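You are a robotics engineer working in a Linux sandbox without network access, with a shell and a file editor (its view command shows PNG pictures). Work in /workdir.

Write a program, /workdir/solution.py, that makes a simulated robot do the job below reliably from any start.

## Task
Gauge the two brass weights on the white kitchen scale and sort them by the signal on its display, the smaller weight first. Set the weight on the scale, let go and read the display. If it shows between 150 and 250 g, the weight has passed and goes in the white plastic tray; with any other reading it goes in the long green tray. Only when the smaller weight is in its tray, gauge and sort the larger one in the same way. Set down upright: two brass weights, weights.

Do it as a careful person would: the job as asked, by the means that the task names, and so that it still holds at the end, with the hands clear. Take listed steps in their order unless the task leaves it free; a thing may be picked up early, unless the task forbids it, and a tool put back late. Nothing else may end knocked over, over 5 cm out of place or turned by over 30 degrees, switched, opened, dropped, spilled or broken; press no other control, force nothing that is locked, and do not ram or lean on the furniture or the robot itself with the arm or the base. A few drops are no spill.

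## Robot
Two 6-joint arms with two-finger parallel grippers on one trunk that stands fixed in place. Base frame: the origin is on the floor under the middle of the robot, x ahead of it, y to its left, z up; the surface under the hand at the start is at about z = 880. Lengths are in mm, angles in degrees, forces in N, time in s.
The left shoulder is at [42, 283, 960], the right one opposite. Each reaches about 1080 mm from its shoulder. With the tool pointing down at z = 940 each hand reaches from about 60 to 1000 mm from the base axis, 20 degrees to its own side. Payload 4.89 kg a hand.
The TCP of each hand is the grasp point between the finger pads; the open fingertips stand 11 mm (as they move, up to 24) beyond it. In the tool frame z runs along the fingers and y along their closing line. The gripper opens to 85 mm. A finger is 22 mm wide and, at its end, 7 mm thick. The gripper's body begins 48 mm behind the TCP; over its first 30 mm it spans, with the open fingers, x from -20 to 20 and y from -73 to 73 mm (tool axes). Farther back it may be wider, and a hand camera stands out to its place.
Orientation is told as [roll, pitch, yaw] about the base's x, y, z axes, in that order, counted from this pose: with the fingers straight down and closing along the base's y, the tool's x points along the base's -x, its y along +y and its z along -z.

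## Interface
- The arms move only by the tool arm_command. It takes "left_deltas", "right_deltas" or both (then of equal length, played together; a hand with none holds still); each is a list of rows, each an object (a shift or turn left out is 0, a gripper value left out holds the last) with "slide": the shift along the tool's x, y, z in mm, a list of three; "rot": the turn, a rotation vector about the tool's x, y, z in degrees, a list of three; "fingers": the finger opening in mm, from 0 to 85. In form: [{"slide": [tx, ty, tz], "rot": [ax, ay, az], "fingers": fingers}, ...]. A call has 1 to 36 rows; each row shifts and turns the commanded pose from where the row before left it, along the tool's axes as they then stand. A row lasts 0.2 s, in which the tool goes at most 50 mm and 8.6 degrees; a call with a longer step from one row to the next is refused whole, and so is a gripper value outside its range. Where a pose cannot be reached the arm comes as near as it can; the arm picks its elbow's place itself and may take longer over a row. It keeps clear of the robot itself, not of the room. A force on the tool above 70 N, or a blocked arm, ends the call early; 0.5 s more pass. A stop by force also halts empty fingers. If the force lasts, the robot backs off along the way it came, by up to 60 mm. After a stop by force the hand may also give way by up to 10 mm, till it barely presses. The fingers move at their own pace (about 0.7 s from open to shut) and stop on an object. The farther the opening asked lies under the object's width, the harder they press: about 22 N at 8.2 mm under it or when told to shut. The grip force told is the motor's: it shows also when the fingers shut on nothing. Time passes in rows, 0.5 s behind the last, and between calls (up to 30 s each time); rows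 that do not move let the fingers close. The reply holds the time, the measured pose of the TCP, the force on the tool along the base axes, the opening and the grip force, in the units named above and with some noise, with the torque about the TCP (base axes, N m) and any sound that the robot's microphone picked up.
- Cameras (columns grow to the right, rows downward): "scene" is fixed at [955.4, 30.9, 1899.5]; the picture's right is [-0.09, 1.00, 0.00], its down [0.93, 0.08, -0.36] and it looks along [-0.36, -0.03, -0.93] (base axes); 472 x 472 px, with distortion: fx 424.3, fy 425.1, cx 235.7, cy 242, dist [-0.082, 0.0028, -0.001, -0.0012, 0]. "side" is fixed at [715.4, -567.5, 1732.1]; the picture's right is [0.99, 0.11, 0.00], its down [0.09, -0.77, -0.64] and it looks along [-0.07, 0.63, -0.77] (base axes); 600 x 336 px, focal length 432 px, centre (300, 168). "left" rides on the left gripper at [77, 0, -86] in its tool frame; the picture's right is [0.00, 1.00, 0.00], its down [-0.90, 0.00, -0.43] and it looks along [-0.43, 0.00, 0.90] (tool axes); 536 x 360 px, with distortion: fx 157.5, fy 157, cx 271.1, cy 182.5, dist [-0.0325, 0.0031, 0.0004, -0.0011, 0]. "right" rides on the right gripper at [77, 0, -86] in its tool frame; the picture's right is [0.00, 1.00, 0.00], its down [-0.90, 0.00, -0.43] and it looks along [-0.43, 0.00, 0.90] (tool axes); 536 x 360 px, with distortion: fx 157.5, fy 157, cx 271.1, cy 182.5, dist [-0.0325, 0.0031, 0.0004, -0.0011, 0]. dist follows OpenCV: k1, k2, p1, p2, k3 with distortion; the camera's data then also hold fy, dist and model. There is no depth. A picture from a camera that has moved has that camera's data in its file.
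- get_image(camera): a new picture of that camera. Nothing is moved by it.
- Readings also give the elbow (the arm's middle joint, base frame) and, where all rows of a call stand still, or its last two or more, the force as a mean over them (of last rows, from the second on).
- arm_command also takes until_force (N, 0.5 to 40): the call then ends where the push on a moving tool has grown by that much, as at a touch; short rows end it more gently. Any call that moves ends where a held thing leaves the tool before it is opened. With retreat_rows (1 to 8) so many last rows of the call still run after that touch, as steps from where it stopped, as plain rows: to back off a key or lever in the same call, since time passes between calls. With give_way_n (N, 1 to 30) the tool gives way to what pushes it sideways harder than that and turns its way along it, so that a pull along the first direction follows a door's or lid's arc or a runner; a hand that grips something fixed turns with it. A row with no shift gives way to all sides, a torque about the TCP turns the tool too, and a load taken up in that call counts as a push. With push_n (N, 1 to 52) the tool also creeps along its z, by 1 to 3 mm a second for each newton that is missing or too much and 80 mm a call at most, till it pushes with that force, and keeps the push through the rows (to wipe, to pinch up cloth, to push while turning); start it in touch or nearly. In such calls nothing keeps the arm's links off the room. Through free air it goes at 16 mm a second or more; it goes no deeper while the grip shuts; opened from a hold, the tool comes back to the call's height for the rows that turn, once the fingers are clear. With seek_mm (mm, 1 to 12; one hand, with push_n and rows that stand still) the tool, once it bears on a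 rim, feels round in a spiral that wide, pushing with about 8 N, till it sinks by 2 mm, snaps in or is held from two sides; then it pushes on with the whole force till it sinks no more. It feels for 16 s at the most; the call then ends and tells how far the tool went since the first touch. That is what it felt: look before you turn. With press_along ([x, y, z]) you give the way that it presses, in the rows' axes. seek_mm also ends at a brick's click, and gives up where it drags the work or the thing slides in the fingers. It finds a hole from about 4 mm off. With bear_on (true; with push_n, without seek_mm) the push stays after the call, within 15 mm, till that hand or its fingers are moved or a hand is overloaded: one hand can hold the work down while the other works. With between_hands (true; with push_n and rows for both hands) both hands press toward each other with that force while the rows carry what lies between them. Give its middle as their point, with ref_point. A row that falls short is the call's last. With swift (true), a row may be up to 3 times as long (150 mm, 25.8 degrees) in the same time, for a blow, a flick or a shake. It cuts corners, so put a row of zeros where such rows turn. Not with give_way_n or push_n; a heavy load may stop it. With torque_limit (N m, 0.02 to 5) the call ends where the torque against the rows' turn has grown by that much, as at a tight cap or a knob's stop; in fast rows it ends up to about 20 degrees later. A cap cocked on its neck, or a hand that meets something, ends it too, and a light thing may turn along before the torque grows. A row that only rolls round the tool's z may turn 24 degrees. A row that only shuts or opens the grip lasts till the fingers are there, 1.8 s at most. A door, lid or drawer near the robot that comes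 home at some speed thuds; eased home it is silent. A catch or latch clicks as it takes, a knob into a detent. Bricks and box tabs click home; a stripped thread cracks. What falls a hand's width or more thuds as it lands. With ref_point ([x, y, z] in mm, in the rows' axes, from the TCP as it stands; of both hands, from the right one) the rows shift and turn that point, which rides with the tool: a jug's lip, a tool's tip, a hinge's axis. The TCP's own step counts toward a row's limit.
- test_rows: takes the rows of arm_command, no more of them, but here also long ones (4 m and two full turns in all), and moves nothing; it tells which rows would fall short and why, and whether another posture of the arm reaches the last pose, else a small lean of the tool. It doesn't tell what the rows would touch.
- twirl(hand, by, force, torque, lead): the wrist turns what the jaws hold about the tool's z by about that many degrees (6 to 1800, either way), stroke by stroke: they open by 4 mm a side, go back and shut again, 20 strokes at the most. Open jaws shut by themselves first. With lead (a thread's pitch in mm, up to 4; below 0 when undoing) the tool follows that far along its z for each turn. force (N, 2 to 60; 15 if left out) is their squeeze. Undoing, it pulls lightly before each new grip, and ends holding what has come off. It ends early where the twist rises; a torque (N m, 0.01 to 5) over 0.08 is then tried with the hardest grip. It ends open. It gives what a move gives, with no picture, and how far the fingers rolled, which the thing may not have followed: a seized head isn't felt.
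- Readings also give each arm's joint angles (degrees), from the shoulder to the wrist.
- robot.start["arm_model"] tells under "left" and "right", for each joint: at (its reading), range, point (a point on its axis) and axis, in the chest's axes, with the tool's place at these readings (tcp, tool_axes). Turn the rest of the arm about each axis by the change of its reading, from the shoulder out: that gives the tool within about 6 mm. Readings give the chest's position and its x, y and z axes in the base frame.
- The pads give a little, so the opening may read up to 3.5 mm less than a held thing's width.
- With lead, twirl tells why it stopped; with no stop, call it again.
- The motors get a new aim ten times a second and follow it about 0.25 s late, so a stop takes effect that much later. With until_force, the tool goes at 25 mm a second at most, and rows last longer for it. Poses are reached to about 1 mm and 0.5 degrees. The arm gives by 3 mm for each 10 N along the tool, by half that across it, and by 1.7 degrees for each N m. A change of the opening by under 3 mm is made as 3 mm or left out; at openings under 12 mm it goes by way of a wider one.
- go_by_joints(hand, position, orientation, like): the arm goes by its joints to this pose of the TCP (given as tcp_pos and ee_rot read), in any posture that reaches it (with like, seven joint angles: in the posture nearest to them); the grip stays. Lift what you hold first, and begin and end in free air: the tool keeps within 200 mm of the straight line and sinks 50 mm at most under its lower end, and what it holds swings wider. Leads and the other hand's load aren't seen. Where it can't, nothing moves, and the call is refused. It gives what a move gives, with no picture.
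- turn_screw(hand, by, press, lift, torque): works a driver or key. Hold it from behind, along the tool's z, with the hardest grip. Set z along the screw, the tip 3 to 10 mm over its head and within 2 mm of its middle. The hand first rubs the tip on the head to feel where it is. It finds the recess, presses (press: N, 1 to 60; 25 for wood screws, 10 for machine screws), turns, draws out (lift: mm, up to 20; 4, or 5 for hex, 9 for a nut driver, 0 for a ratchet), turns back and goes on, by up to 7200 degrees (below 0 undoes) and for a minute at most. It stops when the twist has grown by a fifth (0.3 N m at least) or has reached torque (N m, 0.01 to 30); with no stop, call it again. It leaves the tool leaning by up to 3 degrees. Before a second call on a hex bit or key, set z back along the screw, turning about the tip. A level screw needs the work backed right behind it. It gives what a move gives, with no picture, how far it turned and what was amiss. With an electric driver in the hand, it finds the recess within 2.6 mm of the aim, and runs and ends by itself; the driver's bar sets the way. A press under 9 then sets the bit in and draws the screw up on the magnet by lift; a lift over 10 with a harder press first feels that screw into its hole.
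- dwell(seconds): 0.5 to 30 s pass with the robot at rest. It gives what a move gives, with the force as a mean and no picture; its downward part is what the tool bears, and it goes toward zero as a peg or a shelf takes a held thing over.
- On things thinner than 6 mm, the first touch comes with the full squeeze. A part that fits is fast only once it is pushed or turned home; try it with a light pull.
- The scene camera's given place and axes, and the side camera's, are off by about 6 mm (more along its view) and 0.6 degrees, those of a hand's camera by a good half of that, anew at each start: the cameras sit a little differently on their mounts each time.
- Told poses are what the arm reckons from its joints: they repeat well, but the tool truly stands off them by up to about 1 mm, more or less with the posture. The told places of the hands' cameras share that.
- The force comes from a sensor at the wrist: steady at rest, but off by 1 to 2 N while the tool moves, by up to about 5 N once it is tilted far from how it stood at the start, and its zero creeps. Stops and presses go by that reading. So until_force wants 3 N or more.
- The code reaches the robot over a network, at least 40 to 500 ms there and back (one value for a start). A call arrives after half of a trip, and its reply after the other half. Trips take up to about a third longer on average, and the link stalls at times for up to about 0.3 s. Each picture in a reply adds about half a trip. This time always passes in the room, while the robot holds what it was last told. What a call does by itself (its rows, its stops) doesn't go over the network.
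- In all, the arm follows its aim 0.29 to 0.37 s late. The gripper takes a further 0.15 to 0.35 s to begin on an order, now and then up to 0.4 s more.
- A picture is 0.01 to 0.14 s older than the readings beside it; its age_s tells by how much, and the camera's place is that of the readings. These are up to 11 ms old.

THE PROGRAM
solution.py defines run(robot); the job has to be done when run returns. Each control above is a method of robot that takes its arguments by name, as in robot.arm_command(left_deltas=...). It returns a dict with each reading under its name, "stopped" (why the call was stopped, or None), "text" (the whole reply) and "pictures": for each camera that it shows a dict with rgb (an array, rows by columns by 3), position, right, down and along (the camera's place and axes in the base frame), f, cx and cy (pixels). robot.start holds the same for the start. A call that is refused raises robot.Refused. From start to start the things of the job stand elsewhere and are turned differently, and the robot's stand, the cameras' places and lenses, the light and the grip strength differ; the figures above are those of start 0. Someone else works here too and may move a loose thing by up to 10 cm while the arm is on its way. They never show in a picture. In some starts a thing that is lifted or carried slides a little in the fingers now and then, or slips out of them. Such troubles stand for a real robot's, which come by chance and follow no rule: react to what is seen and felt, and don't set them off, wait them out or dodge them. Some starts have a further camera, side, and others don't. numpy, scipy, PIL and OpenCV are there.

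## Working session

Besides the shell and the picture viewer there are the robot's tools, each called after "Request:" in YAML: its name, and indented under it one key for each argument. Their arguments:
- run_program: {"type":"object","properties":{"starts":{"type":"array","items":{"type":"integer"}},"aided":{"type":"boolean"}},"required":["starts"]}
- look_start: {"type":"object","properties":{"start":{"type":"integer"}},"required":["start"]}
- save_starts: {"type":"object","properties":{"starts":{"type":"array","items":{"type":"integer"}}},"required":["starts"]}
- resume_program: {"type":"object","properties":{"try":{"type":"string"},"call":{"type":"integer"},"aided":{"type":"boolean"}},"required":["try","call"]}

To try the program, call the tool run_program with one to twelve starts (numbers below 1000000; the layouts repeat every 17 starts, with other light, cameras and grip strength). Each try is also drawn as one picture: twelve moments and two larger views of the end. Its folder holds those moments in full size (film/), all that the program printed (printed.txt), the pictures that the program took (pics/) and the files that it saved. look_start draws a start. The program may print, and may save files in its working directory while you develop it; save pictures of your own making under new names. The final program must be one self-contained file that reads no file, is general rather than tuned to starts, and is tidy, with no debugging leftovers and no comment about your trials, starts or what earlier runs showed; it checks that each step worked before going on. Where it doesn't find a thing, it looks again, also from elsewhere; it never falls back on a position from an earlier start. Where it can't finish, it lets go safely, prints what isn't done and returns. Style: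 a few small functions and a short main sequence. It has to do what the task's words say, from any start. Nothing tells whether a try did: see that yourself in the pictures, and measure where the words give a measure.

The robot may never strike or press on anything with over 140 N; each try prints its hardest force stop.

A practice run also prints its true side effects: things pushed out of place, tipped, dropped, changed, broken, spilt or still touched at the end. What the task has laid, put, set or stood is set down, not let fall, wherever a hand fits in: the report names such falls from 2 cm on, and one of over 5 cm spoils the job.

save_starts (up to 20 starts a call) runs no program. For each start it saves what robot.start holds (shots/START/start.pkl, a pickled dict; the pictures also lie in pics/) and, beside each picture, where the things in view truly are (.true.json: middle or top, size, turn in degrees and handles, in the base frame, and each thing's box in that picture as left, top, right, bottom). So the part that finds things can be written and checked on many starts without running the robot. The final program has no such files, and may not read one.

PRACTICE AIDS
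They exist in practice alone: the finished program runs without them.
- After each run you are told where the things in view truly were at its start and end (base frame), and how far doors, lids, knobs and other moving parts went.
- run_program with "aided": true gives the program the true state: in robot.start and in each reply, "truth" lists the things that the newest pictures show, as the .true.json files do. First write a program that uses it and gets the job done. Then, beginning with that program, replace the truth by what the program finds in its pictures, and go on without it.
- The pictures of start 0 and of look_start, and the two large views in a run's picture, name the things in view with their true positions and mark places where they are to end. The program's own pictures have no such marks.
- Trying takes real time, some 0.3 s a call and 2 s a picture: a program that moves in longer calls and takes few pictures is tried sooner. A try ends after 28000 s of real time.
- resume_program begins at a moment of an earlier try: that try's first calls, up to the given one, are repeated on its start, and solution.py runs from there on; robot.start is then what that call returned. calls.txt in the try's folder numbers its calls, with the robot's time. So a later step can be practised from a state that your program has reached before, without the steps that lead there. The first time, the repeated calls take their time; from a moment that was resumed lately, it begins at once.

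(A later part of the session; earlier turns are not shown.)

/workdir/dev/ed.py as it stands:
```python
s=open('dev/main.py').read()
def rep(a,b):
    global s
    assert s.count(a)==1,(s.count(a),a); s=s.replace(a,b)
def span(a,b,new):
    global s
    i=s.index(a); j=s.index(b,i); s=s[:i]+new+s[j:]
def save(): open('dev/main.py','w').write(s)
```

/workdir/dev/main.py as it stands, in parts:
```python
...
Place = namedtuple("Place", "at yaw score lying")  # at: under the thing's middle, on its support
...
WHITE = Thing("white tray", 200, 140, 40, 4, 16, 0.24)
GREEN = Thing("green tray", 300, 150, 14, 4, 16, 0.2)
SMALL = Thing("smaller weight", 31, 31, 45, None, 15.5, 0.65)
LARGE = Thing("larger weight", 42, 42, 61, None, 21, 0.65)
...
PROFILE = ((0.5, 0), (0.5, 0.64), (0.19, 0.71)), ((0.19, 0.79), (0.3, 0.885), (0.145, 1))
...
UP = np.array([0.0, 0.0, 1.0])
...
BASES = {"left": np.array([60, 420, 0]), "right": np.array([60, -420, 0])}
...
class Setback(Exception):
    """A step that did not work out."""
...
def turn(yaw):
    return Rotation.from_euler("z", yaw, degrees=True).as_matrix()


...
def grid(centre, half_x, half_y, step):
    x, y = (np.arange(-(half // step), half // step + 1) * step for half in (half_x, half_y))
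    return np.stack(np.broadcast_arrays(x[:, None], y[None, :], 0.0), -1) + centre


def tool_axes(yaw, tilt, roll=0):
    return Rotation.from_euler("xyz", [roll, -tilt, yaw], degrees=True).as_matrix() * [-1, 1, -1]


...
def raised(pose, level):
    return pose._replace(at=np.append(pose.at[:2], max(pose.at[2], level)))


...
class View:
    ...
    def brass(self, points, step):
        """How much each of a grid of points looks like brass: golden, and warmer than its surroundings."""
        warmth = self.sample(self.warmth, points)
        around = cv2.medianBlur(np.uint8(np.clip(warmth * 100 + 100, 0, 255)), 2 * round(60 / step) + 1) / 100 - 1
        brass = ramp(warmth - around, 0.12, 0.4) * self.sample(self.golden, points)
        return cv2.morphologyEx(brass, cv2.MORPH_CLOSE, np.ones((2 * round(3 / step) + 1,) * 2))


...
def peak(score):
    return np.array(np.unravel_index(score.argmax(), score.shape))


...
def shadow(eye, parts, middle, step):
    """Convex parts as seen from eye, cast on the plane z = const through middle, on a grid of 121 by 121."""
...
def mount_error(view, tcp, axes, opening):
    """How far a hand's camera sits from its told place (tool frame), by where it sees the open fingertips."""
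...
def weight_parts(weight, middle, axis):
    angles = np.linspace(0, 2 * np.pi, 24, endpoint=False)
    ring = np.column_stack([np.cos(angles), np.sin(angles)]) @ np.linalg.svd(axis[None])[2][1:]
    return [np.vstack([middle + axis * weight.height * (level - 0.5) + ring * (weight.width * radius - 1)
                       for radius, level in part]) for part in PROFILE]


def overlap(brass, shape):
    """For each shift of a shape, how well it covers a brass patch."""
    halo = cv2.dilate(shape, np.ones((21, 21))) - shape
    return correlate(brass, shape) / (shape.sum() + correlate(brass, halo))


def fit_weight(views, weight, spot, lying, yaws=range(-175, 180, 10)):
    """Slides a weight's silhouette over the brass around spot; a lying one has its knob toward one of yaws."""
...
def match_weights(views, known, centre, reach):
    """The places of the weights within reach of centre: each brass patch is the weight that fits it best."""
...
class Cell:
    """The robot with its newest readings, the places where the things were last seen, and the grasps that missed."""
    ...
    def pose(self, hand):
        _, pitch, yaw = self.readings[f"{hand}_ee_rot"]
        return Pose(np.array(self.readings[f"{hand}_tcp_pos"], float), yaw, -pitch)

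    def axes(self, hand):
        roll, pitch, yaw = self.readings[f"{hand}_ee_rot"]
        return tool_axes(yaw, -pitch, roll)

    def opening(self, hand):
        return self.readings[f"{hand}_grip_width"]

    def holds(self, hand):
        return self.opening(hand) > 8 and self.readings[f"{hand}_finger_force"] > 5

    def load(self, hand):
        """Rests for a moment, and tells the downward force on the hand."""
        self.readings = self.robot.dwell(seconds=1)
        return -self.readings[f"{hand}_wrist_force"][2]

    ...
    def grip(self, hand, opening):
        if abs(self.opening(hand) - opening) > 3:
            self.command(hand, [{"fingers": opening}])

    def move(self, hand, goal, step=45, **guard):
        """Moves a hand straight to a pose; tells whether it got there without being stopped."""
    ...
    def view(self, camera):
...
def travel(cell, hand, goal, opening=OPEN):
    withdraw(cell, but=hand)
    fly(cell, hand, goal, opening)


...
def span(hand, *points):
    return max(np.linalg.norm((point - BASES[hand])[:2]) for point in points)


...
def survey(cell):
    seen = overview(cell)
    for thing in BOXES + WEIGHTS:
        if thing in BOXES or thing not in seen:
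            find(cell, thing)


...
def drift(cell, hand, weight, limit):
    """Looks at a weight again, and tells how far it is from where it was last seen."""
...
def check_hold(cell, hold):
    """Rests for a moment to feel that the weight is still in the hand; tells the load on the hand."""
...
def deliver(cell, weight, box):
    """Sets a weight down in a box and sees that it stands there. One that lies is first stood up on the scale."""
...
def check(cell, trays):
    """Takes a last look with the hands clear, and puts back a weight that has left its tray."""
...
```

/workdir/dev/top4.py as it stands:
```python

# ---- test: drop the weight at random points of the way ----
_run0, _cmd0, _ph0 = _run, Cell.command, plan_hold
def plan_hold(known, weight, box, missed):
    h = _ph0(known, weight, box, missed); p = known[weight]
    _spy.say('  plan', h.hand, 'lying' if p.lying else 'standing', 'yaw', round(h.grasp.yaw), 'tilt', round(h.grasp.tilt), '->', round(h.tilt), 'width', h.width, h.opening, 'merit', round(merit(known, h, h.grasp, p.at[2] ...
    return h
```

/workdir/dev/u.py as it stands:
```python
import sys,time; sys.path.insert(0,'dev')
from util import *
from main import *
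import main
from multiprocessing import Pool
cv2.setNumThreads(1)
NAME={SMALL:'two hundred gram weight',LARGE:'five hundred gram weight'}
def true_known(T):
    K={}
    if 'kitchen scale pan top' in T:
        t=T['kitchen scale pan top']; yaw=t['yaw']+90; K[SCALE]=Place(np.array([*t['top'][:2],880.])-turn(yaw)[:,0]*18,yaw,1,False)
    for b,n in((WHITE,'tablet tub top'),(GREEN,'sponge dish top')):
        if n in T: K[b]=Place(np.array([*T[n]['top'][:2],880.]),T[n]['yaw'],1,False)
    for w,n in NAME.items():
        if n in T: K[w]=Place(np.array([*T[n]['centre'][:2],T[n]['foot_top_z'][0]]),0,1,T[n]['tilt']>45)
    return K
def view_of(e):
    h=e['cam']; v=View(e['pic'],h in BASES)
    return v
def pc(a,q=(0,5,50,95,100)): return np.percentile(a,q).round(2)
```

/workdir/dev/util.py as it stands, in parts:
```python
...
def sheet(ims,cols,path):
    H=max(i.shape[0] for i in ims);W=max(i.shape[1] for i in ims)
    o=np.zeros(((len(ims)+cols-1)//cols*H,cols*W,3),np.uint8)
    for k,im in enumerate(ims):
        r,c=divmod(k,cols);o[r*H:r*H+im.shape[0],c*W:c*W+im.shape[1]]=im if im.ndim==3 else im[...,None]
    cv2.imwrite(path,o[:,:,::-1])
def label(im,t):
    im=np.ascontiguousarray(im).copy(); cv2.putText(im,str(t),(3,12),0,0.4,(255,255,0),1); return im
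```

```bash
cd /workdir && cp dev/main.py dev/main_v5.py && cat > /tmp/e1.py <<'EOF'
import sys; sys.path.insert(0,'dev')
import ed
ed.span("def weight_parts(", "def overlap(", '''def weight_parts(weight, axis):
    """Points round a weight's body and knob, from its middle."""
    angles = np.linspace(0, 2 * np.pi, 24, endpoint=False)
    ring = np.column_stack([np.cos(angles), np.sin(angles)]) @ np.linalg.svd(axis[None])[2][1:]
    return [np.vstack([axis * weight.height * (level - 0.5) + ring * (weight.width * radius - 1)
                       for radius, level in part]) for part in PROFILE]


''')
ed.span("def fit_weight(", "def match_weights(", '''def fit_weight(views, weight, spot, lying, yaws=range(-175, 180, 10), plane=LEVEL):
    """Slides a weight's silhouette in a plane over the brass around spot; if lying, with its knob toward these yaws."""
    rise, middle = UP * (weight.width if lying else weight.height) / 2, np.zeros(3)
    for slack in (20, 4):
        points, places = spot + rise + grid(middle, 60 + slack, 60 + slack, 1) @ plane.T, []
        sights = [((view.eye - spot - rise) @ plane, view.brass(points, 1)) for view in views]
        for yaw in yaws if lying else [0]:
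            parts = weight_parts(weight, (turn(yaw)[:, 0] if lying else UP) @ plane)
            score = np.mean([overlap(brass, shadow(eye, parts, middle, 1)) for eye, brass in sights], 0)
            places.append(Place(points[tuple(peak(score) + 60)] - rise, yaw, score.max() - 0.05 * lying, lying))
        best = max(places, key=lambda place: place.score)
        spot = best.at
    return best


''')
ed.rep("UP = np.array([0.0, 0.0, 1.0])\n", "UP, LEVEL = np.array([0.0, 0.0, 1.0]), np.eye(3)\n")
ed.span("def drift(", "def check_hold(", '''def drift(cell, hand, weight, plane, limit):
    """Looks at a weight again, and tells how far it is, in this plane, from where it was last seen."""
    before = cell.known[weight]
    now = fit_weight([cell.view(hand)], weight, before.at, before.lying, [before.yaw], plane)
    if now.score < 0.55 or np.linalg.norm(now.at - before.at) > limit:
        raise Setback(f"the {weight.name} is no longer where it was")
    return now.at - before.at


def pick(cell, hold):
    """Shuts a hand on a weight, after a look from just above it and one from beside it; returns the hand's pose."""
    hand, weight, place = hold.hand, hold.weight, cell.known[hold.weight]
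    above = place.at[2] + weight.height + 35
    travel(cell, hand, raised(hold.grasp, above), hold.opening)
    shift = drift(cell, hand, weight, LEVEL, 15)
    cell.known[weight], grasp = place._replace(at=place.at + shift), hold.grasp._replace(at=hold.grasp.at + shift)
    if not (cell.move(hand, raised(grasp, above)) and cell.move(hand, grasp, step=5, until_force=6)):
        raise Setback(f"the fingers did not get round the {weight.name}")
    drift(cell, hand, weight, cell.axes(hand), 11 if place.lying else 7)
    cell.grip(hand, 0)
    if not cell.holds(hand) or abs(cell.opening(hand) - hold.width) > 4:
        cell.grip(hand, hold.opening)
        raise Setback(f"the fingers did not shut on the {weight.name}")
    return grasp


''')
ed.save()
EOF
python3 /tmp/e1.py && awk 'length>120' dev/main.py; ls runs/*/log.pkl | wc -l; ls runs/*/log.pkl | tr '\n' ' '
cat > dev/t_drift.py <<'EOF'
from u import *
import glob,re
def one(run):
    out=[]
    try: L=pickle.load(open(f'{run}/log.pkl','rb')); tr=open(f'{run}/trace.txt').read().split('\n')
    except Exception: return out
    errs={h:[] for h in BASES}; sees={}
    for i,l in enumerate(tr):
        m=re.match(r'\d+ pic (\d+) \w+ drift',l)
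        if m and 'see drift' in tr[i+1]: sees[int(m[1])]=tr[i+1]
    for k,e in enumerate(L):
        h=e['cam']
        if h not in BASES: continue
        now=e['now']; r,p,y=now[h+'_ee_rot']; ax=tool_axes(y,-p,r); tcp=np.array(now[h+'_tcp_pos'])
        if now[h+'_grip_width']>82 and len(errs[h])<4:
            er=mount_error(view_of(e),tcp,ax,now[h+'_grip_width'])
            if er is not None: errs[h].append(er)
        if k in sees and k-1 in sees and L[k-1]['now'][h+'_tcp_pos'][2]>tcp[2]+20:
            m=re.search(r'see drift (\w+) weight (\[.*?\]) (-?[\d.]+) ([\d.-]+) (LYING)?',sees[k-1])
            w=SMALL if m[1]=='smaller' else LARGE; at=np.array(eval(m[2])); lying=bool(m[5]); yaw=float(m[3])
            v=view_of(e)
            if errs[h]: v.eye+=ax@np.median(errs[h],0)
            a=fit_weight([v],w,at,lying,[yaw]); b=fit_weight([v],w,at,lying,[yaw],ax)
            out.append((run,k,w is LARGE,lying,round(-p),round(float(a.score),2),round(float(np.linalg.norm(a.at-at)),1),round(float(b.score),2),round(float(np.linalg.norm(b.at-at)),1)))
    return out
if __name__=='__main__':
    R=[x for o in Pool(8).map(one,sorted(p[:-8] for p in glob.glob('runs/*/log.pkl'))) for x in o]
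    pickle.dump(R,open('/tmp/drift.pkl','wb'))
    for big in(0,1):
      for ly in(0,1):
        for lo,hi in((-5,5),(6,15),(16,24),(25,35)):
            S=[r for r in R if r[2]==big and r[3]==ly and lo<=r[4]<=hi]
            if S: print('large' if big else 'small','lying' if ly else 'stand',lo,hi,len(S),'old',pc([r[5] for r in S],(0,5,50)),pc([r[6] for r in S],(50,95,100)),'new',pc([r[7] for r in S],(0,5,50)),pc([r[8] for r in S],(50,95,100)))
    for r in R:
        if r[7]<0.68 or r[8]>(8 if r[3] else 4.5): print(r)
EOF
cd /workdir && PYTHONPATH=dev python3 dev/t_drift.py
```

```text
84
runs/006_start1/log.pkl runs/006_start2/log.pkl runs/006_start3/log.pkl runs/006_start4/log.pkl runs/006_start5/log.pkl runs/006_start6/log.pkl runs/006_start7/log.pkl runs/006_start8/log.pkl runs/008_start1/log.pkl runs/008_start4/log.pkl runs/009_start3/log.pkl runs/010_start0/log.pkl runs/011_start0/log.pkl runs/011_start2/log.pkl runs/012_start1/log.pkl runs/012_start3/log.pkl runs/012_start4/log.pkl runs/012_start5/log.pkl runs/012_start6/log.pkl runs/012_start7/log.pkl runs/012_start8/log.pkl runs/012_start9/log.pkl runs/013_start10/log.pkl runs/013_start11/log.pkl runs/013_start12/log.pkl runs/013_start13/log.pkl runs/013_start14/log.pkl runs/013_start15/log.pkl runs/013_start16/log.pkl runs/014_start16/log.pkl runs/015_start0/log.pkl runs/015_start1/log.pkl runs/015_start2/log.pkl runs/015_start3/log.pkl runs/016_start0/log.pkl runs/016_start11/log.pkl runs/016_start4/log.pkl runs/016_start5/log.pkl runs/016_start6/log.pkl runs/016_start7/log.pkl runs/017_start10/log.pkl runs/017_start11/log.pkl runs/017_start13/log.pkl runs/017_start14/log.pkl runs/017_start4/log.pkl runs/018_start27/log.pkl runs/018_start33/log.pkl runs/018_start39/log.pkl runs/018_start4/log.pkl runs/018_start72/log.pkl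 runs/018_start74/log.pkl runs/019_start1/log.pkl runs/019_start12/log.pkl runs/019_start15/log.pkl runs/019_start6/log.pkl runs/019_start7/log.pkl runs/020_start0/log.pkl runs/020_start3/log.pkl runs/020_start5/log.pkl runs/020_start9/log.pkl runs/021_start2/log.pkl runs/021_start8/log.pkl runs/022_start0/log.pkl runs/022_start8/log.pkl runs/022_start9/log.pkl runs/025_start112/log.pkl runs/026_start200/log.pkl runs/026_start201/log.pkl runs/026_start202/log.pkl runs/026_start203/log.pkl runs/026_start204/log.pkl runs/026_start205/log.pkl runs/026_start206/log.pkl runs/026_start207/log.pkl runs/027_start207/log.pkl runs/028_start208/log.pkl runs/028_start209/log.pkl runs/028_start210/log.pkl runs/028_start211/log.pkl runs/028_start212/log.pkl runs/028_start213/log.pkl runs/028_start214/log.pkl runs/028_start215/log.pkl runs/028_start216/log.pkl Traceback (most recent call last):
  File "/workdir/dev/t_drift.py", line 1, in <module>
    from u import *
  File "/workdir/dev/u.py", line 2, in <module>
    from util import *
  File "/workdir/dev/util.py", line 1, in <module>
    import json,cv2,numpy as np,pickle
ModuleNotFoundError: No module named 'cv2'
```

```bash
cd /workdir && echo $PYTHONPATH; time python3 dev/t_drift.py
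```

```text
small stand -5 5 171 old [0.74 0.8  0.89] [1.  2.1 2.2] new [0.75 0.82 0.9 ] [1. 2. 3.]
small stand 6 15 7 old [0.75 0.76 0.81] [1.  2.2 2.2] new [0.75 0.76 0.8 ] [1.  1.4 1.4]
small stand 16 24 7 old [0.66 0.66 0.67] [15.8 16.5 16.5] new [0.69 0.69 0.7 ] [8.5  9.71 9.8 ]
small stand 25 35 8 old [0.66 0.66 0.67] [15.05 15.8  15.8 ] new [0.7 0.7 0.7] [8.5  9.15 9.5 ]
small lying -5 5 12 old [0.72 0.74 0.8 ] [1.  2.2 2.2] new [0.72 0.74 0.8 ] [1.   2.09 2.2 ]
small lying 25 35 41 old [0.33 0.76 0.82] [4.  7.1 8. ] new [0.23 0.67 0.78] [ 2.  4. 11.]
large stand -5 5 76 old [0.75 0.77 0.94] [1.  2.2 3.2] new [0.75 0.77 0.94] [1.   2.05 2.2 ]
large stand 6 15 16 old [0.77 0.83 0.94] [1.4 2.2 2.2] new [0.76 0.84 0.94] [1.  2.4 3. ]
large stand 16 24 25 old [0.72 0.78 0.9 ] [ 1.    3.64 16.  ] new [0.69 0.77 0.89] [ 1.4  3.8 11.2]
large stand 25 35 46 old [0.29 0.3  0.72] [ 2.  33.9 33.9] new [0.79 0.8  0.83] [2.  3.2 4.1]
large lying -5 5 4 old [0.81 0.81 0.82] [1.   1.85 2.  ] new [0.82 0.82 0.83] [1.   1.85 2.  ]
large lying 25 35 49 old [0.71 0.72 0.8 ] [ 2.2   7.06 15.2 ] new [0.59 0.62 0.74] [2.2  5.06 9.2 ]
('runs/015_start0', 10, False, False, 25, 0.66, 15.8, 0.7, 9.5)
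('runs/015_start0', 13, False, False, 24, 0.66, 15.8, 0.7, 8.2)
('runs/015_start0', 16, False, False, 25, 0.67, 15.8, 0.7, 8.2)
('runs/015_start0', 19, False, False, 24, 0.67, 16.5, 0.7, 9.8)
('runs/015_start0', 22, False, False, 25, 0.68, 14.6, 0.7, 8.5)
('runs/015_start0', 25, False, False, 25, 0.67, 14.6, 0.7, 8.5)
('runs/015_start0', 28, False, False, 25, 0.67, 15.5, 0.7, 8.5)
('runs/015_start0', 31, False, False, 24, 0.67, 15.3, 0.7, 8.9)
('runs/015_start0', 34, False, False, 25, 0.66, 13.3, 0.7, 8.5)
('runs/015_start0', 37, False, False, 25, 0.67, 15.5, 0.7, 8.5)
('runs/015_start0', 40, False, False, 25, 0.67, 14.3, 0.7, 8.5)
('runs/015_start0', 43, False, False, 24, 0.67, 16.5, 0.7, 8.5)
('runs/015_start2', 26, True, True, 30, 0.8, 2.2, 0.66, 2.0)
('runs/016_start0', 10, False, False, 24, 0.66, 15.8, 0.69, 9.5)
('runs/016_start4', 30, False, True, 30, 0.82, 6.0, 0.67, 3.0)
('runs/016_start4', 57, False, True, 30, 0.81, 4.0, 0.67, 2.0)
('runs/016_start4', 66, False, True, 30, 0.8, 5.0, 0.67, 2.0)
('runs/016_start4', 84, False, True, 30, 0.82, 4.0, 0.67, 2.0)
('runs/017_start4', 15, False, True, 30, 0.82, 5.1, 0.67, 2.8)
('runs/017_start4', 42, True, True, 30, 0.74, 15.2, 0.6, 9.2)
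('runs/017_start4', 50, True, True, 30, 0.75, 7.1, 0.6, 4.5)
('runs/017_start4', 58, True, True, 30, 0.73, 14.8, 0.59, 7.0)
('runs/026_start203', 47, True, False, 16, 0.72, 16.0, 0.69, 11.2)
('runs/026_start207', 47, False, True, 30, 0.33, 7.6, 0.23, 11.0)
real	0m18.044s
user	0m30.383s
sys	0m3.474s
```

```bash
cd /workdir && cat > /tmp/s.py <<'EOF'
import sys; sys.path.insert(0,'dev')
from util import *
P=[('015_start0',10),('026_start203',47),('017_start4',42),('017_start4',50),('026_start207',47),('016_start4',57)]
sheet([label(pickle.load(open(f'runs/{r}/log.pkl','rb'))[k]['pic']['rgb'],f"{r} {k}") for r,k in P],3,'dev/m1.png')
EOF
python3 /tmp/s.py; grep -n -B6 -A3 "pic 10 .* drift" runs/015_start0/trace.txt | cut -c1-150; grep -n -B8 -A3 "pic 47 .* drift" runs/026_start203/trace.txt | cut -c1-150
```

```text
71-112 arm right 2 [912.3, -25.4, 1010.1] [0.4, -24.9, 24.9] F [-1.2, -0.4, -0.3] w 55.2 0.0 
72-113 arm right 2 [913.1, -25.3, 963.9] [0.0, -24.2, 24.6] F [-0.4, -0.2, -0.8] w 54.9 0.0 
73-113 pic 9 right drift
74-113   see drift smaller weight [913.0, -29.0, 884.0] 0 0.78  err [-11.0, -2.0, 7.0] True
75-114 arm right 1 [910.2, -30.2, 964.3] [-0.1, -24.7, 24.9] F [-0.4, -0.1, -0.6] w 54.9 0.0 
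76-117 arm right 10 [910.4, -30.3, 916.1] [-0.1, -24.7, 24.9] F [-0.7, -0.4, 0.0] w 54.9 0.0 
77:117 pic 10 right drift
78-117   see drift smaller weight [898.0, -34.0, 884.0] 0 0.66  err [-26.0, -7.0, 7.0] True
79-119 arm right 3 [910.8, -30.3, 1010.1] [-0.1, -24.7, 24.9] F [-0.6, -0.3, -0.6] w 54.9 0.0 
80-121 arm right 1 [910.8, -30.3, 1010.3] [-0.1, -24.6, 24.9] F [-0.6, -0.2, -1.0] w 85.2 0.1 
234-254   plan right standing yaw -4 tilt 16 -> 16 width 42 merit 15.0 missed 0
235-256 arm right 1 [919.3, -205.1, 1050.2] [0.0, -18.0, 16.2] F [-0.5, 3.5, -1.2] w 66.3 0.0 
236-258 arm right 3 [807.6, -197.4, 1010.2] [0.0, -16.1, -3.4] F [-0.5, 2.3, -1.1] w 66.3 0.0 
237-258 arm right 1 [807.0, -198.2, 976.1] [0.0, -15.9, -3.3] F [-0.9, 2.5, -0.8] w 66.3 0.1 
238-258 pic 46 right drift
239-258   see drift larger weight [801.0, -198.0, 880.0] 0 0.77  err [9.0, 2.0, 1.0] True
240-260 arm right 1 [798.3, -198.0, 976.0] [0.0, -15.9, -3.9] F [-0.6, 2.8, -1.0] w 66.3 0.1 
241-263 arm right 13 [799.5, -197.6, 911.2] [0.1, -16.3, -3.4] F [-0.2, 2.9, -1.1] w 66.3 0.0 
242:263 pic 47 right drift
243-263   see drift larger weight [785.0, -198.0, 880.0] 0 0.72  err [-7.0, 2.0, 1.0] True
244-265 arm right 3 [799.5, -197.6, 1010.0] [0.0, -16.2, -3.4] F [-0.5, 3.0, -1.2] w 66.3 0.0 
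245-266 arm right 1 [799.5, -197.5, 1009.7] [0.0, -16.1, -3.3] F [-0.6, 2.8, -1.1] w 85.2 0.2 
```

View /workdir/dev/m1.png

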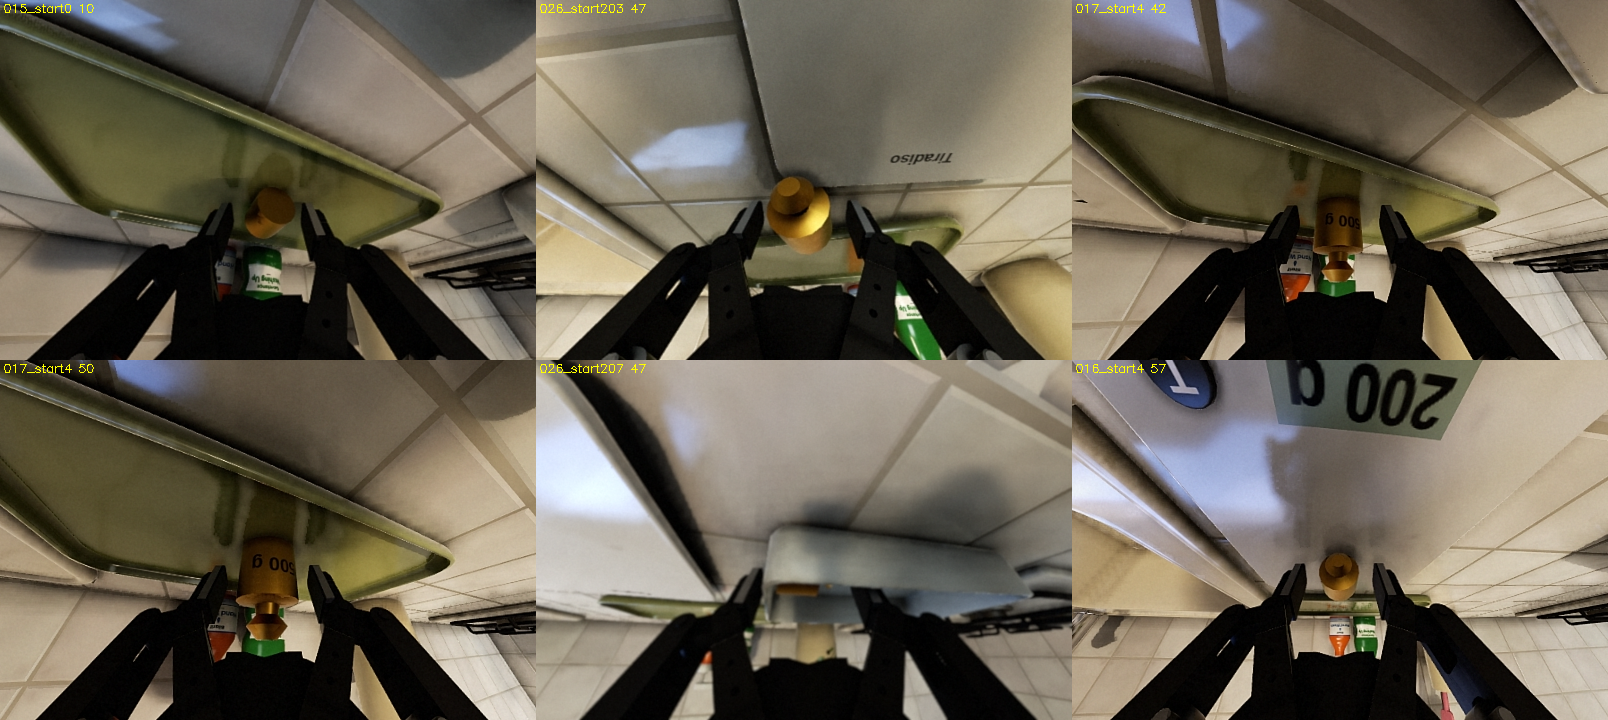

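```bash
cd /workdir && cat > /tmp/e2.py <<'EOF'
import sys; sys.path.insert(0,'dev')
import ed
ed.rep("cell.axes(hand), 11 if place.lying else 7)", "cell.axes(hand), 7)")
ed.save()
EOF
python3 /tmp/e2.py; cat dev/main.py dev/wrap.py dev/top4.py > solution.py; grep -n "pic 8[3-6] " runs/028_start212/trace.txt; awk '{print}' runs/028_start212/calls.txt | grep -n -E " (59[0-9]|60[0-9])\.[0-9]" | cut -c1-160 | head -20; head -3 runs/028_start212/calls.txt | cut -c1-200
```

```text
443:607 pic 83 right find
445:609 pic 84 right find
452:615 pic 85 right drift
456:619 pic 86 right drift
319:319 590.6 s arm_command
320:320 591.8 s arm_command
321:321 592.1 s get_image
322:322 593.6 s arm_command
323:323 593.8 s get_image
324:324 597.1 s arm_command
325:325 598.2 s arm_command
326:326 598.4 s get_image
327:327 600.7 s arm_command
328:328 601.7 s arm_command
329:329 602.8 s arm_command
330:330 603.0 s get_image
331:331 605.2 s arm_command
332:332 607.1 s arm_command
333:333 607.3 s get_image
334:334 609.0 s arm_command
335:335 609.1 s get_image
1 1.8 s arm_command
2 3.6 s arm_command
3 3.8 s get_image
```

```bash
cd /workdir && cat > dev/top5.py <<'EOF'

def _run(robot):
    cell = Cell(robot); survey(cell); deliver(cell, LARGE, GREEN); check(cell, {SMALL: WHITE, LARGE: GREEN}); print('done')
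EOF
cat dev/main.py dev/wrap.py dev/top4.py dev/top5.py > solution.py
```

```text
(no output)
```

Request:
resume_program:
  try: "028_start212"
  call: 333
  aided: true

```text
start 212: the program ran to its end; ended at 695 s after 48 calls; force stops 0; side effects: weight was dropped, not set down; two hundred gram weight was let fall 8 cm into its place; picture: runs/029_start212/film.png
truly, at the start (base frame, mm): two hundred gram weight middle [565.0, 72.0, 903.0], turned -136.0 degrees; kitchen scale pan top [738.0, -86.0, 898.0], turned -90.0 degrees; tablet tub top [710.0, 246.0, 884.0], turned 51.0 degrees; five hundred gram weight middle [581.0, -264.0, 911.0], turned 75.0 degrees; sponge dish top [980.0, -84.0, 884.0], turned -98.0 degrees; kitchen scale tare button middle [634.0, -141.0, 899.0], slid to -0.0 (shut 0.0, open 2.0); tablet tub middle [710.0, 246.0, 900.0], turned 51.0 degrees; dishwasher power button middle [476.0, 276.0, 795.0], slid to -0.0 (shut 0.0, open 3.0); kitchen scale middle [720.0, -86.0, 889.0], turned -90.0 degrees
truly, at the end (base frame, mm): two hundred gram weight middle [705.0, 245.0, 907.0], turned -43.0 degrees; kitchen scale pan top [738.0, -86.0, 898.0], turned -90.0 degrees; tablet tub top [709.0, 248.0, 884.0], turned 51.0 degrees; five hundred gram weight middle [980.0, -105.0, 915.0], turned 78.0 degrees; sponge dish top [980.0, -84.0, 884.0], turned -98.0 degrees; dishwasher power button middle [476.0, 276.0, 795.0], slid to -0.0 (shut 0.0, open 3.0); kitchen scale tare button middle [634.0, -141.0, 899.0], slid to -0.0 (shut 0.0, open 2.0); tablet tub middle [709.0, 248.0, 900.0], turned 51.0 degrees
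truly, parts that move: kitchen scale tare button slides from 0 (shut) to 2 (open) mm: -0 at the start, -0 to -0 on the way, -0 at the end; dishwasher power button slides from 0 (shut) to 3 (open) mm: -0 at the start, -0 to -0 on the way, -0 at the end; soap dispenser pump slides from 0 (shut) to 13 (open) mm: -0 at the start, -0 to -0 on the way, -0 at the end; dishwasher door turns from 0 (shut) to 89 (open) degrees: -0 at the start, -0 to -0 on the way, -0 at the end
done
```

View /workdir/runs/029_start212/film.png

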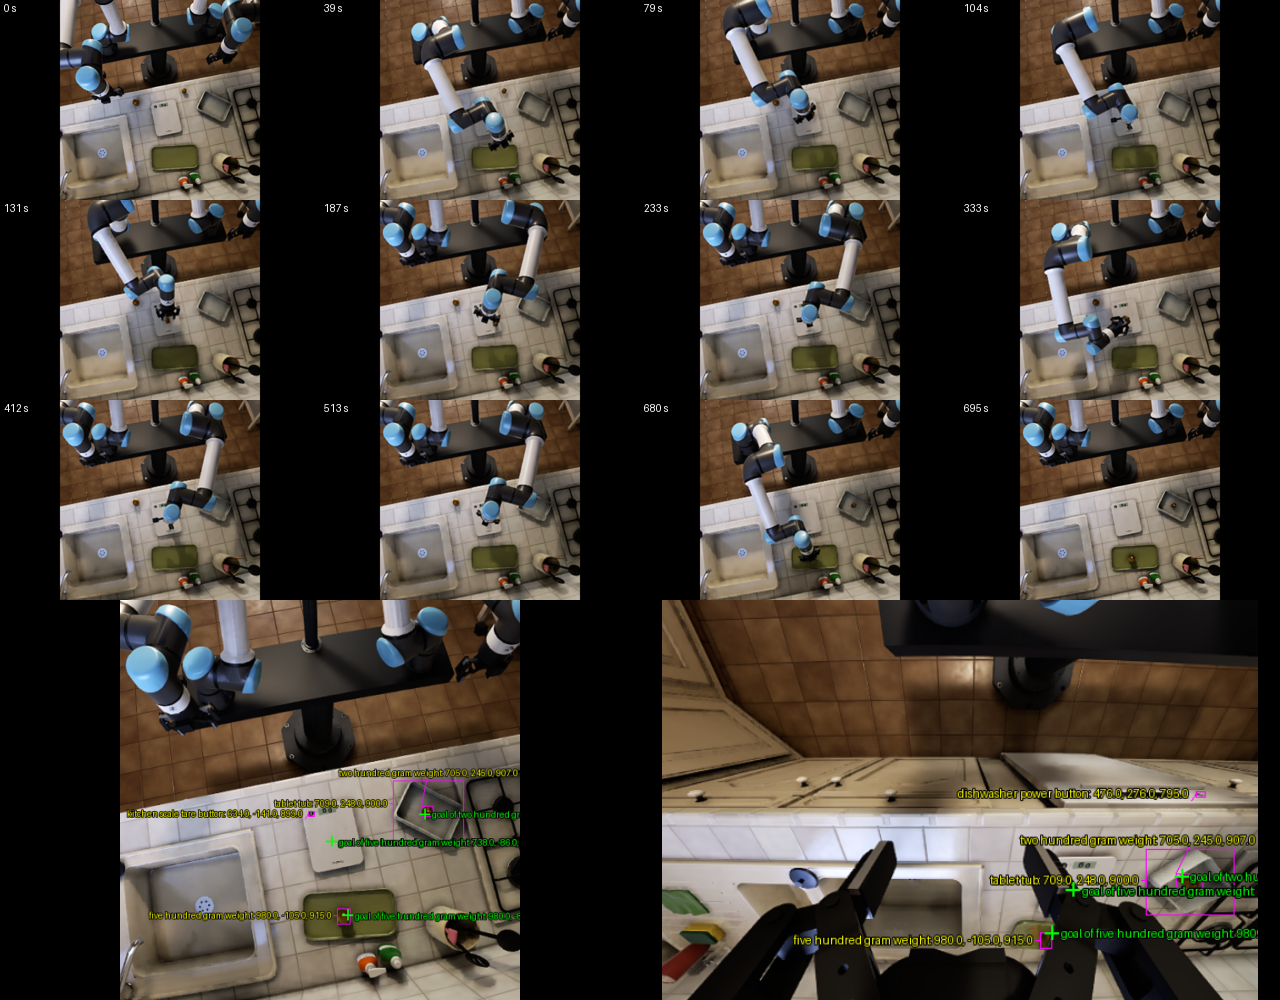

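```bash
cd /workdir && grep -E "drift|plan" runs/029_start212/trace.txt | cut -c1-150; cp dev/main.py solution.py && cp dev/main.py dev/main_v6.py && python3 -c "import solution" && awk 'length>120' solution.py; wc -l solution.py
```

```text
651   plan right standing yaw 26 tilt 30 -> 30 width 42 66 merit 15.0 missed 0
656 pic 9 right drift
656   see drift larger weight [740.0, -85.0, 898.0] 0 0.96  err [1.0, 0.0, 0.0] False
660 pic 10 right drift
660   see drift larger weight [739.0, -84.0, 898.0] 0 0.82  err [-0.0, 1.0, -0.0] False
747 solution.py
```

Request:
run_program:
  starts: [300,301,302,303,304,305,306,307,308]

```text
start 300: the program ran to its end; ended at 255 s after 159 calls; force stops 0; side effects: none; picture: runs/030_start300/film.png
truly, at the start (base frame, mm): two hundred gram weight middle [572.0, 102.0, 903.0], turned 78.0 degrees; kitchen scale pan top [697.0, -30.0, 898.0], turned -90.0 degrees; tablet tub top [717.0, 191.0, 884.0], turned 170.0 degrees; five hundred gram weight middle [596.0, -260.0, 911.0], turned 122.0 degrees; sponge dish top [934.0, 10.0, 884.0], turned -90.0 degrees; kitchen scale tare button middle [593.0, -85.0, 899.0], slid to -0.0 (shut 0.0, open 2.0); kitchen scale middle [679.0, -30.0, 889.0], turned -90.0 degrees; tablet tub middle [717.0, 191.0, 900.0], turned 170.0 degrees
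truly, at the end (base frame, mm): two hundred gram weight middle [712.0, 185.0, 907.0], turned 157.0 degrees; kitchen scale pan top [697.0, -30.0, 898.0], turned -90.0 degrees; tablet tub top [717.0, 191.0, 884.0], turned 170.0 degrees; five hundred gram weight middle [937.0, 13.0, 915.0], turned 141.0 degrees; sponge dish top [934.0, 10.0, 884.0], turned -90.0 degrees; dishwasher power button middle [476.0, 276.0, 795.0], slid to -0.0 (shut 0.0, open 3.0)
truly, parts that move: kitchen scale tare button slides from 0 (shut) to 2 (open) mm: -0 at the start, -0 to -0 on the way, -0 at the end; soap dispenser pump slides from 0 (shut) to 13 (open) mm: -0 at the start, -0 to -0 on the way, -0 at the end; dishwasher power button slides from 0 (shut) to 3 (open) mm: -0 at the start, -0 to -0 on the way, -0 at the end; dishwasher start button slides from 0 (shut) to 3 (open) mm: -0 at the start, -0 to -0 on the way, -0 at the end
Setback: the smaller weight is no longer where it was.
The smaller weight read 200 g and stands in the white tray.
The larger weight read 500 g and stands in the green tray.

start 301: the program ran to its end; ended at 290 s after 153 calls; force stops 0; side effects: none; picture: runs/030_start301/film.png
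truly, at the start (base frame, mm): two hundred gram weight middle [617.0, 10.0, 903.0], turned 14.0 degrees; kitchen scale pan top [738.0, -159.0, 898.0], turned -90.0 degrees; tablet tub top [829.0, 176.0, 884.0], turned 177.0 degrees; five hundred gram weight middle [620.0, -359.0, 911.0], turned -90.0 degrees; sponge dish top [975.0, -119.0, 884.0], turned -90.0 degrees; kitchen scale tare button middle [634.0, -214.0, 899.0], slid to -0.0 (shut 0.0, open 2.0); kitchen scale middle [720.0, -159.0, 889.0], turned -90.0 degrees; tablet tub middle [829.0, 176.0, 900.0], turned 177.0 degrees; dishwasher power button middle [476.0, 326.0, 795.0], slid to -0.0 (shut 0.0, open 3.0)
truly, at the end (base frame, mm): two hundred gram weight middle [826.0, 172.0, 907.0], turned 15.0 degrees; kitchen scale pan top [738.0, -159.0, 898.0], turned -90.0 degrees; tablet tub top [829.0, 176.0, 884.0], turned 177.0 degrees; five hundred gram weight middle [979.0, -115.0, 915.0], turned -87.0 degrees; sponge dish top [975.0, -119.0, 884.0], turned -90.0 degrees; dishwasher power button middle [476.0, 326.0, 795.0], slid to -0.0 (shut 0.0, open 3.0); kitchen scale tare button middle [634.0, -214.0, 899.0], slid to -0.0 (shut 0.0, open 2.0)
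truly, parts that move: kitchen scale tare button slides from 0 (shut) to 2 (open) mm: -0 at the start, -0 to -0 on the way, -0 at the end; dishwasher power button slides from 0 (shut) to 3 (open) mm: -0 at the start, -0 to -0 on the way, -0 at the end; soap dispenser pump slides from 0 (shut) to 13 (open) mm: -0 at the start, -0 to -0 on the way, -0 at the end; dishwasher start button slides from 0 (shut) to 3 (open) mm: -0 at the start, -0 to -0 on the way, -0 at the end
The smaller weight read 200 g and stands in the white tray.
The larger weight read 500 g and stands in the green tray.

start 302: the program ran to its end; ended at 249 s after 145 calls; force stops 0; side effects: none; picture: runs/030_start302/film.png
truly, at the start (base frame, mm): two hundred gram weight middle [621.0, 249.0, 903.0], turned 84.0 degrees; kitchen scale pan top [715.0, -30.0, 898.0], turned -90.0 degrees; tablet tub top [743.0, 192.0, 884.0], turned 92.0 degrees; five hundred gram weight middle [647.0, -205.0, 911.0], turned 52.0 degrees; sponge dish top [952.0, 10.0, 884.0], turned -90.0 degrees; kitchen scale tare button middle [611.0, -85.0, 899.0], slid to -0.0 (shut 0.0, open 2.0); kitchen scale middle [697.0, -30.0, 889.0], turned -90.0 degrees; tablet tub middle [743.0, 192.0, 900.0], turned 92.0 degrees
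truly, at the end (base frame, mm): two hundred gram weight middle [735.0, 190.0, 907.0], turned 90.0 degrees; kitchen scale pan top [715.0, -30.0, 898.0], turned -90.0 degrees; tablet tub top [743.0, 192.0, 884.0], turned 92.0 degrees; five hundred gram weight middle [934.0, 13.0, 915.0], turned 67.0 degrees; sponge dish top [952.0, 10.0, 884.0], turned -90.0 degrees; dishwasher power button middle [476.0, 276.0, 795.0], slid to -0.0 (shut 0.0, open 3.0)
truly, parts that move: kitchen scale tare button slides from 0 (shut) to 2 (open) mm: -0 at the start, -0 to -0 on the way, -0 at the end; soap dispenser pump slides from 0 (shut) to 13 (open) mm: -0 at the start, -0 to -0 on the way, -0 at the end; dishwasher power button slides from 0 (shut) to 3 (open) mm: -0 at the start, -0 to -0 on the way, -0 at the end
The smaller weight read 200 g and stands in the white tray.
The larger weight read 500 g and stands in the green tray.

start 303: the program ran to its end; ended at 269 s after 147 calls; force stops 0; side effects: none; picture: runs/030_start303/film.png
truly, at the start (base frame, mm): two hundred gram weight middle [539.0, 95.0, 903.0], turned -58.0 degrees; kitchen scale pan top [688.0, -166.0, 898.0], turned -90.0 degrees; tablet tub top [790.0, 275.0, 884.0], turned 115.0 degrees; five hundred gram weight middle [570.0, -366.0, 911.0], turned -90.0 degrees; sponge dish top [895.0, -129.0, 884.0], turned -80.0 degrees; kitchen scale tare button middle [584.0, -221.0, 899.0], slid to -0.0 (shut 0.0, open 2.0); kitchen scale middle [670.0, -166.0, 889.0], turned -90.0 degrees; tablet tub middle [790.0, 275.0, 900.0], turned 115.0 degrees; dishwasher power button middle [426.0, 326.0, 795.0], slid to -0.0 (shut 0.0, open 3.0)
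truly, at the end (base frame, mm): two hundred gram weight middle [789.0, 272.0, 907.0], turned -62.0 degrees; kitchen scale pan top [688.0, -166.0, 898.0], turned -90.0 degrees; tablet tub top [790.0, 275.0, 884.0], turned 115.0 degrees; five hundred gram weight middle [895.0, -135.0, 915.0], turned -70.0 degrees; sponge dish top [895.0, -129.0, 884.0], turned -80.0 degrees; dishwasher power button middle [426.0, 326.0, 795.0], slid to -0.0 (shut 0.0, open 3.0); kitchen scale tare button middle [584.0, -221.0, 899.0], slid to -0.0 (shut 0.0, open 2.0)
truly, parts that move: kitchen scale tare button slides from 0 (shut) to 2 (open) mm: -0 at the start, -0 to -0 on the way, -0 at the end; dishwasher power button slides from 0 (shut) to 3 (open) mm: -0 at the start, -0 to -0 on the way, -0 at the end; soap dispenser pump slides from 0 (shut) to 13 (open) mm: -0 at the start, -0 to -0 on the way, -0 at the end; dishwasher start button slides from 0 (shut) to 3 (open) mm: -0 at the start, -0 to -0 on the way, -0 at the end
The smaller weight read 200 g and stands in the white tray.
The larger weight read 500 g and stands in the green tray.

start 304: the program ran to its end; ended at 280 s after 156 calls; force stops 0; side effects: none; picture: runs/030_start304/film.png
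truly, at the start (base frame, mm): two hundred gram weight middle [605.0, -1.0, 903.0], turned -77.0 degrees; kitchen scale pan top [688.0, -198.0, 898.0], turned -90.0 degrees; tablet tub top [734.0, 23.0, 884.0], turned 99.0 degrees; five hundred gram weight middle [570.0, -398.0, 911.0], turned -90.0 degrees; sponge dish top [918.0, -193.0, 884.0], turned -86.0 degrees; kitchen scale tare button middle [584.0, -253.0, 899.0], slid to -0.0 (shut 0.0, open 2.0); kitchen scale middle [670.0, -198.0, 889.0], turned -90.0 degrees; tablet tub middle [734.0, 23.0, 900.0], turned 99.0 degrees; dishwasher power button middle [426.0, 276.0, 795.0], slid to -0.0 (shut 0.0, open 3.0)
truly, at the end (base frame, mm): two hundred gram weight middle [727.0, 22.0, 907.0], turned -89.0 degrees; kitchen scale pan top [688.0, -198.0, 898.0], turned -90.0 degrees; tablet tub top [734.0, 23.0, 884.0], turned 99.0 degrees; five hundred gram weight middle [923.0, -195.0, 915.0], turned -82.0 degrees; sponge dish top [918.0, -193.0, 884.0], turned -86.0 degrees; kitchen scale tare button middle [584.0, -253.0, 899.0], slid to -0.0 (shut 0.0, open 2.0); dishwasher power button middle [426.0, 276.0, 795.0], slid to -0.0 (shut 0.0, open 3.0); kitchen scale middle [670.0, -198.0, 889.0], turned -90.0 degrees
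truly, parts that move: kitchen scale tare button slides from 0 (shut) to 2 (open) mm: -0 at the start, -0 to -0 on the way, -0 at the end; dishwasher power button slides from 0 (shut) to 3 (open) mm: -0 at the start, -0 to -0 on the way, -0 at the end; soap dispenser pump slides from 0 (shut) to 13 (open) mm: -0 at the start, -0 to -0 on the way, -0 at the end
The smaller weight read 200 g and stands in the white tray.
The larger weight read 500 g and stands in the green tray.

start 305: the program ran to its end; ended at 283 s after 156 calls; force stops 0; side effects: none; picture: runs/030_start305/film.png
truly, at the start (base frame, mm): two hundred gram weight middle [538.0, 23.0, 903.0], turned -24.0 degrees; kitchen scale pan top [688.0, -127.0, 898.0], turned -90.0 degrees; tablet tub top [783.0, 221.0, 884.0], turned -163.0 degrees; five hundred gram weight middle [572.0, -353.0, 911.0], turned -30.0 degrees; sponge dish top [930.0, -177.0, 884.0], turned -82.0 degrees; kitchen scale tare button middle [584.0, -182.0, 899.0], slid to -0.0 (shut 0.0, open 2.0); kitchen scale middle [670.0, -127.0, 889.0], turned -90.0 degrees; dishwasher power button middle [426.0, 226.0, 795.0], slid to -0.0 (shut 0.0, open 3.0)
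truly, at the end (base frame, mm): two hundred gram weight middle [782.0, 217.0, 907.0], turned -15.0 degrees; kitchen scale pan top [688.0, -127.0, 898.0], turned -90.0 degrees; tablet tub top [783.0, 221.0, 884.0], turned -163.0 degrees; five hundred gram weight middle [936.0, -175.0, 915.0], turned -18.0 degrees; sponge dish top [930.0, -177.0, 884.0], turned -82.0 degrees; kitchen scale tare button middle [584.0, -182.0, 899.0], slid to -0.0 (shut 0.0, open 2.0); dishwasher power button middle [426.0, 226.0, 795.0], slid to -0.0 (shut 0.0, open 3.0)
truly, parts that move: kitchen scale tare button slides from 0 (shut) to 2 (open) mm: -0 at the start, -0 to -0 on the way, -0 at the end; dishwasher power button slides from 0 (shut) to 3 (open) mm: -0 at the start, -0 to -0 on the way, -0 at the end; soap dispenser pump slides from 0 (shut) to 13 (open) mm: -0 at the start, -0 to -0 on the way, -0 at the end; dishwasher door turns from 0 (shut) to 89 (open) degrees: -0 at the start, -0 to -0 on the way, -0 at the end
Setback: the smaller weight is no longer where it was.
The smaller weight read 200 g and stands in the white tray.
The larger weight read 500 g and stands in the green tray.

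start 306: the program ran to its end; ended at 241 s after 141 calls; force stops 0; side effects: none; picture: runs/030_start306/film.png
truly, at the start (base frame, mm): two hundred gram weight middle [576.0, 70.0, 903.0], turned 168.0 degrees; kitchen scale pan top [688.0, -66.0, 898.0], turned -90.0 degrees; tablet tub top [737.0, 233.0, 884.0], turned -9.0 degrees; five hundred gram weight middle [545.0, -237.0, 911.0], turned 84.0 degrees; sponge dish top [925.0, -26.0, 884.0], turned -90.0 degrees; kitchen scale tare button middle [584.0, -121.0, 899.0], slid to -0.0 (shut 0.0, open 2.0); kitchen scale middle [670.0, -66.0, 889.0], turned -90.0 degrees; tablet tub middle [737.0, 233.0, 900.0], turned -9.0 degrees
truly, at the end (base frame, mm): two hundred gram weight middle [734.0, 229.0, 907.0], turned 167.0 degrees; kitchen scale pan top [688.0, -66.0, 898.0], turned -90.0 degrees; tablet tub top [737.0, 233.0, 884.0], turned -9.0 degrees; five hundred gram weight middle [929.0, -29.0, 915.0], turned 93.0 degrees; sponge dish top [925.0, -26.0, 884.0], turned -90.0 degrees; dishwasher power button middle [426.0, 276.0, 795.0], slid to -0.0 (shut 0.0, open 3.0); kitchen scale tare button middle [584.0, -121.0, 899.0], slid to -0.0 (shut 0.0, open 2.0)
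truly, parts that move: kitchen scale tare button slides from 0 (shut) to 2 (open) mm: -0 at the start, -0 to -0 on the way, -0 at the end; soap dispenser pump slides from 0 (shut) to 13 (open) mm: -0 at the start, -0 to -0 on the way, -0 at the end; dishwasher start button slides from 0 (shut) to 3 (open) mm: -0 at the start, -0 to -0 on the way, -0 at the end; dishwasher power button slides from 0 (shut) to 3 (open) mm: -0 at the start, -0 to -0 on the way, -0 at the end
The smaller weight read 200 g and stands in the white tray.
The larger weight read 500 g and stands in the green tray.

start 307: the program ran to its end; ended at 221 s after 145 calls; force stops 0; side effects: none; picture: runs/030_start307/film.png
truly, at the start (base frame, mm): two hundred gram weight middle [579.0, 167.0, 903.0], turned 14.0 degrees; kitchen scale pan top [688.0, -146.0, 898.0], turned -90.0 degrees; tablet tub top [754.0, 234.0, 884.0], turned 35.0 degrees; five hundred gram weight middle [558.0, -280.0, 911.0], turned -6.0 degrees; sponge dish top [925.0, -106.0, 884.0], turned -90.0 degrees; kitchen scale tare button middle [584.0, -201.0, 899.0], slid to -0.0 (shut 0.0, open 2.0); kitchen scale middle [670.0, -146.0, 889.0], turned -90.0 degrees; tablet tub middle [754.0, 234.0, 900.0], turned 35.0 degrees; tasting spoon middle [985.0, 157.0, 1027.0], turned 160.0 degrees
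truly, at the end (base frame, mm): two hundred gram weight middle [754.0, 228.0, 907.0], turned 23.0 degrees; kitchen scale pan top [688.0, -146.0, 898.0], turned -90.0 degrees; tablet tub top [754.0, 234.0, 884.0], turned 35.0 degrees; five hundred gram weight middle [928.0, -103.0, 915.0], turned -11.0 degrees; sponge dish top [925.0, -106.0, 884.0], turned -90.0 degrees; kitchen scale tare button middle [584.0, -201.0, 899.0], slid to -0.0 (shut 0.0, open 2.0); dishwasher power button middle [426.0, 276.0, 795.0], slid to -0.0 (shut 0.0, open 3.0)
truly, parts that move: kitchen scale tare button slides from 0 (shut) to 2 (open) mm: -0 at the start, -0 to -0 on the way, -0 at the end; soap dispenser pump slides from 0 (shut) to 13 (open) mm: -0 at the start, -0 to -0 on the way, -0 at the end; dishwasher start button slides from 0 (shut) to 3 (open) mm: -0 at the start, -0 to -0 on the way, -0 at the end; dishwasher power button slides from 0 (shut) to 3 (open) mm: -0 at the start, -0 to -0 on the way, -0 at the end
The smaller weight read 200 g and stands in the white tray.
The larger weight read 500 g and stands in the green tray.

start 308: the program ran to its end; ended at 286 s after 167 calls; force stops 0; side effects: none; picture: runs/030_start308/film.png
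truly, at the start (base frame, mm): two hundred gram weight middle [578.0, 375.0, 903.0], turned -41.0 degrees; kitchen scale pan top [738.0, 69.0, 898.0], turned -90.0 degrees; tablet tub top [749.0, 243.0, 884.0], turned -2.0 degrees; five hundred gram weight middle [573.0, -86.0, 911.0], turned -161.0 degrees; sponge dish top [986.0, 51.0, 884.0], turned 86.0 degrees; kitchen scale tare button middle [634.0, 14.0, 899.0], slid to -0.0 (shut 0.0, open 2.0); tablet tub middle [749.0, 243.0, 900.0], turned -2.0 degrees; kitchen scale middle [720.0, 69.0, 889.0], turned -90.0 degrees
truly, at the end (base frame, mm): two hundred gram weight middle [742.0, 240.0, 907.0], turned -42.0 degrees; kitchen scale pan top [738.0, 69.0, 898.0], turned -90.0 degrees; tablet tub top [749.0, 243.0, 884.0], turned -2.0 degrees; five hundred gram weight middle [959.0, 57.0, 915.0], turned -132.0 degrees; sponge dish top [986.0, 51.0, 884.0], turned 86.0 degrees; dishwasher power button middle [476.0, 326.0, 795.0], slid to -0.0 (shut 0.0, open 3.0)
truly, parts that move: kitchen scale tare button slides from 0 (shut) to 2 (open) mm: -0 at the start, -0 to -0 on the way, -0 at the end; soap dispenser pump slides from 0 (shut) to 13 (open) mm: -0 at the start, -0 to -0 on the way, -0 at the end; dishwasher power button slides from 0 (shut) to 3 (open) mm: -0 at the start, -0 to -0 on the way, -0 at the end; dishwasher start button slides from 0 (shut) to 3 (open) mm: -0 at the start, -0 to -0 on the way, -0 at the end
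Setback: the smaller weight slipped out of the fingers.
The smaller weight read 200 g and stands in the white tray.
The larger weight read 500 g and stands in the green tray.
```

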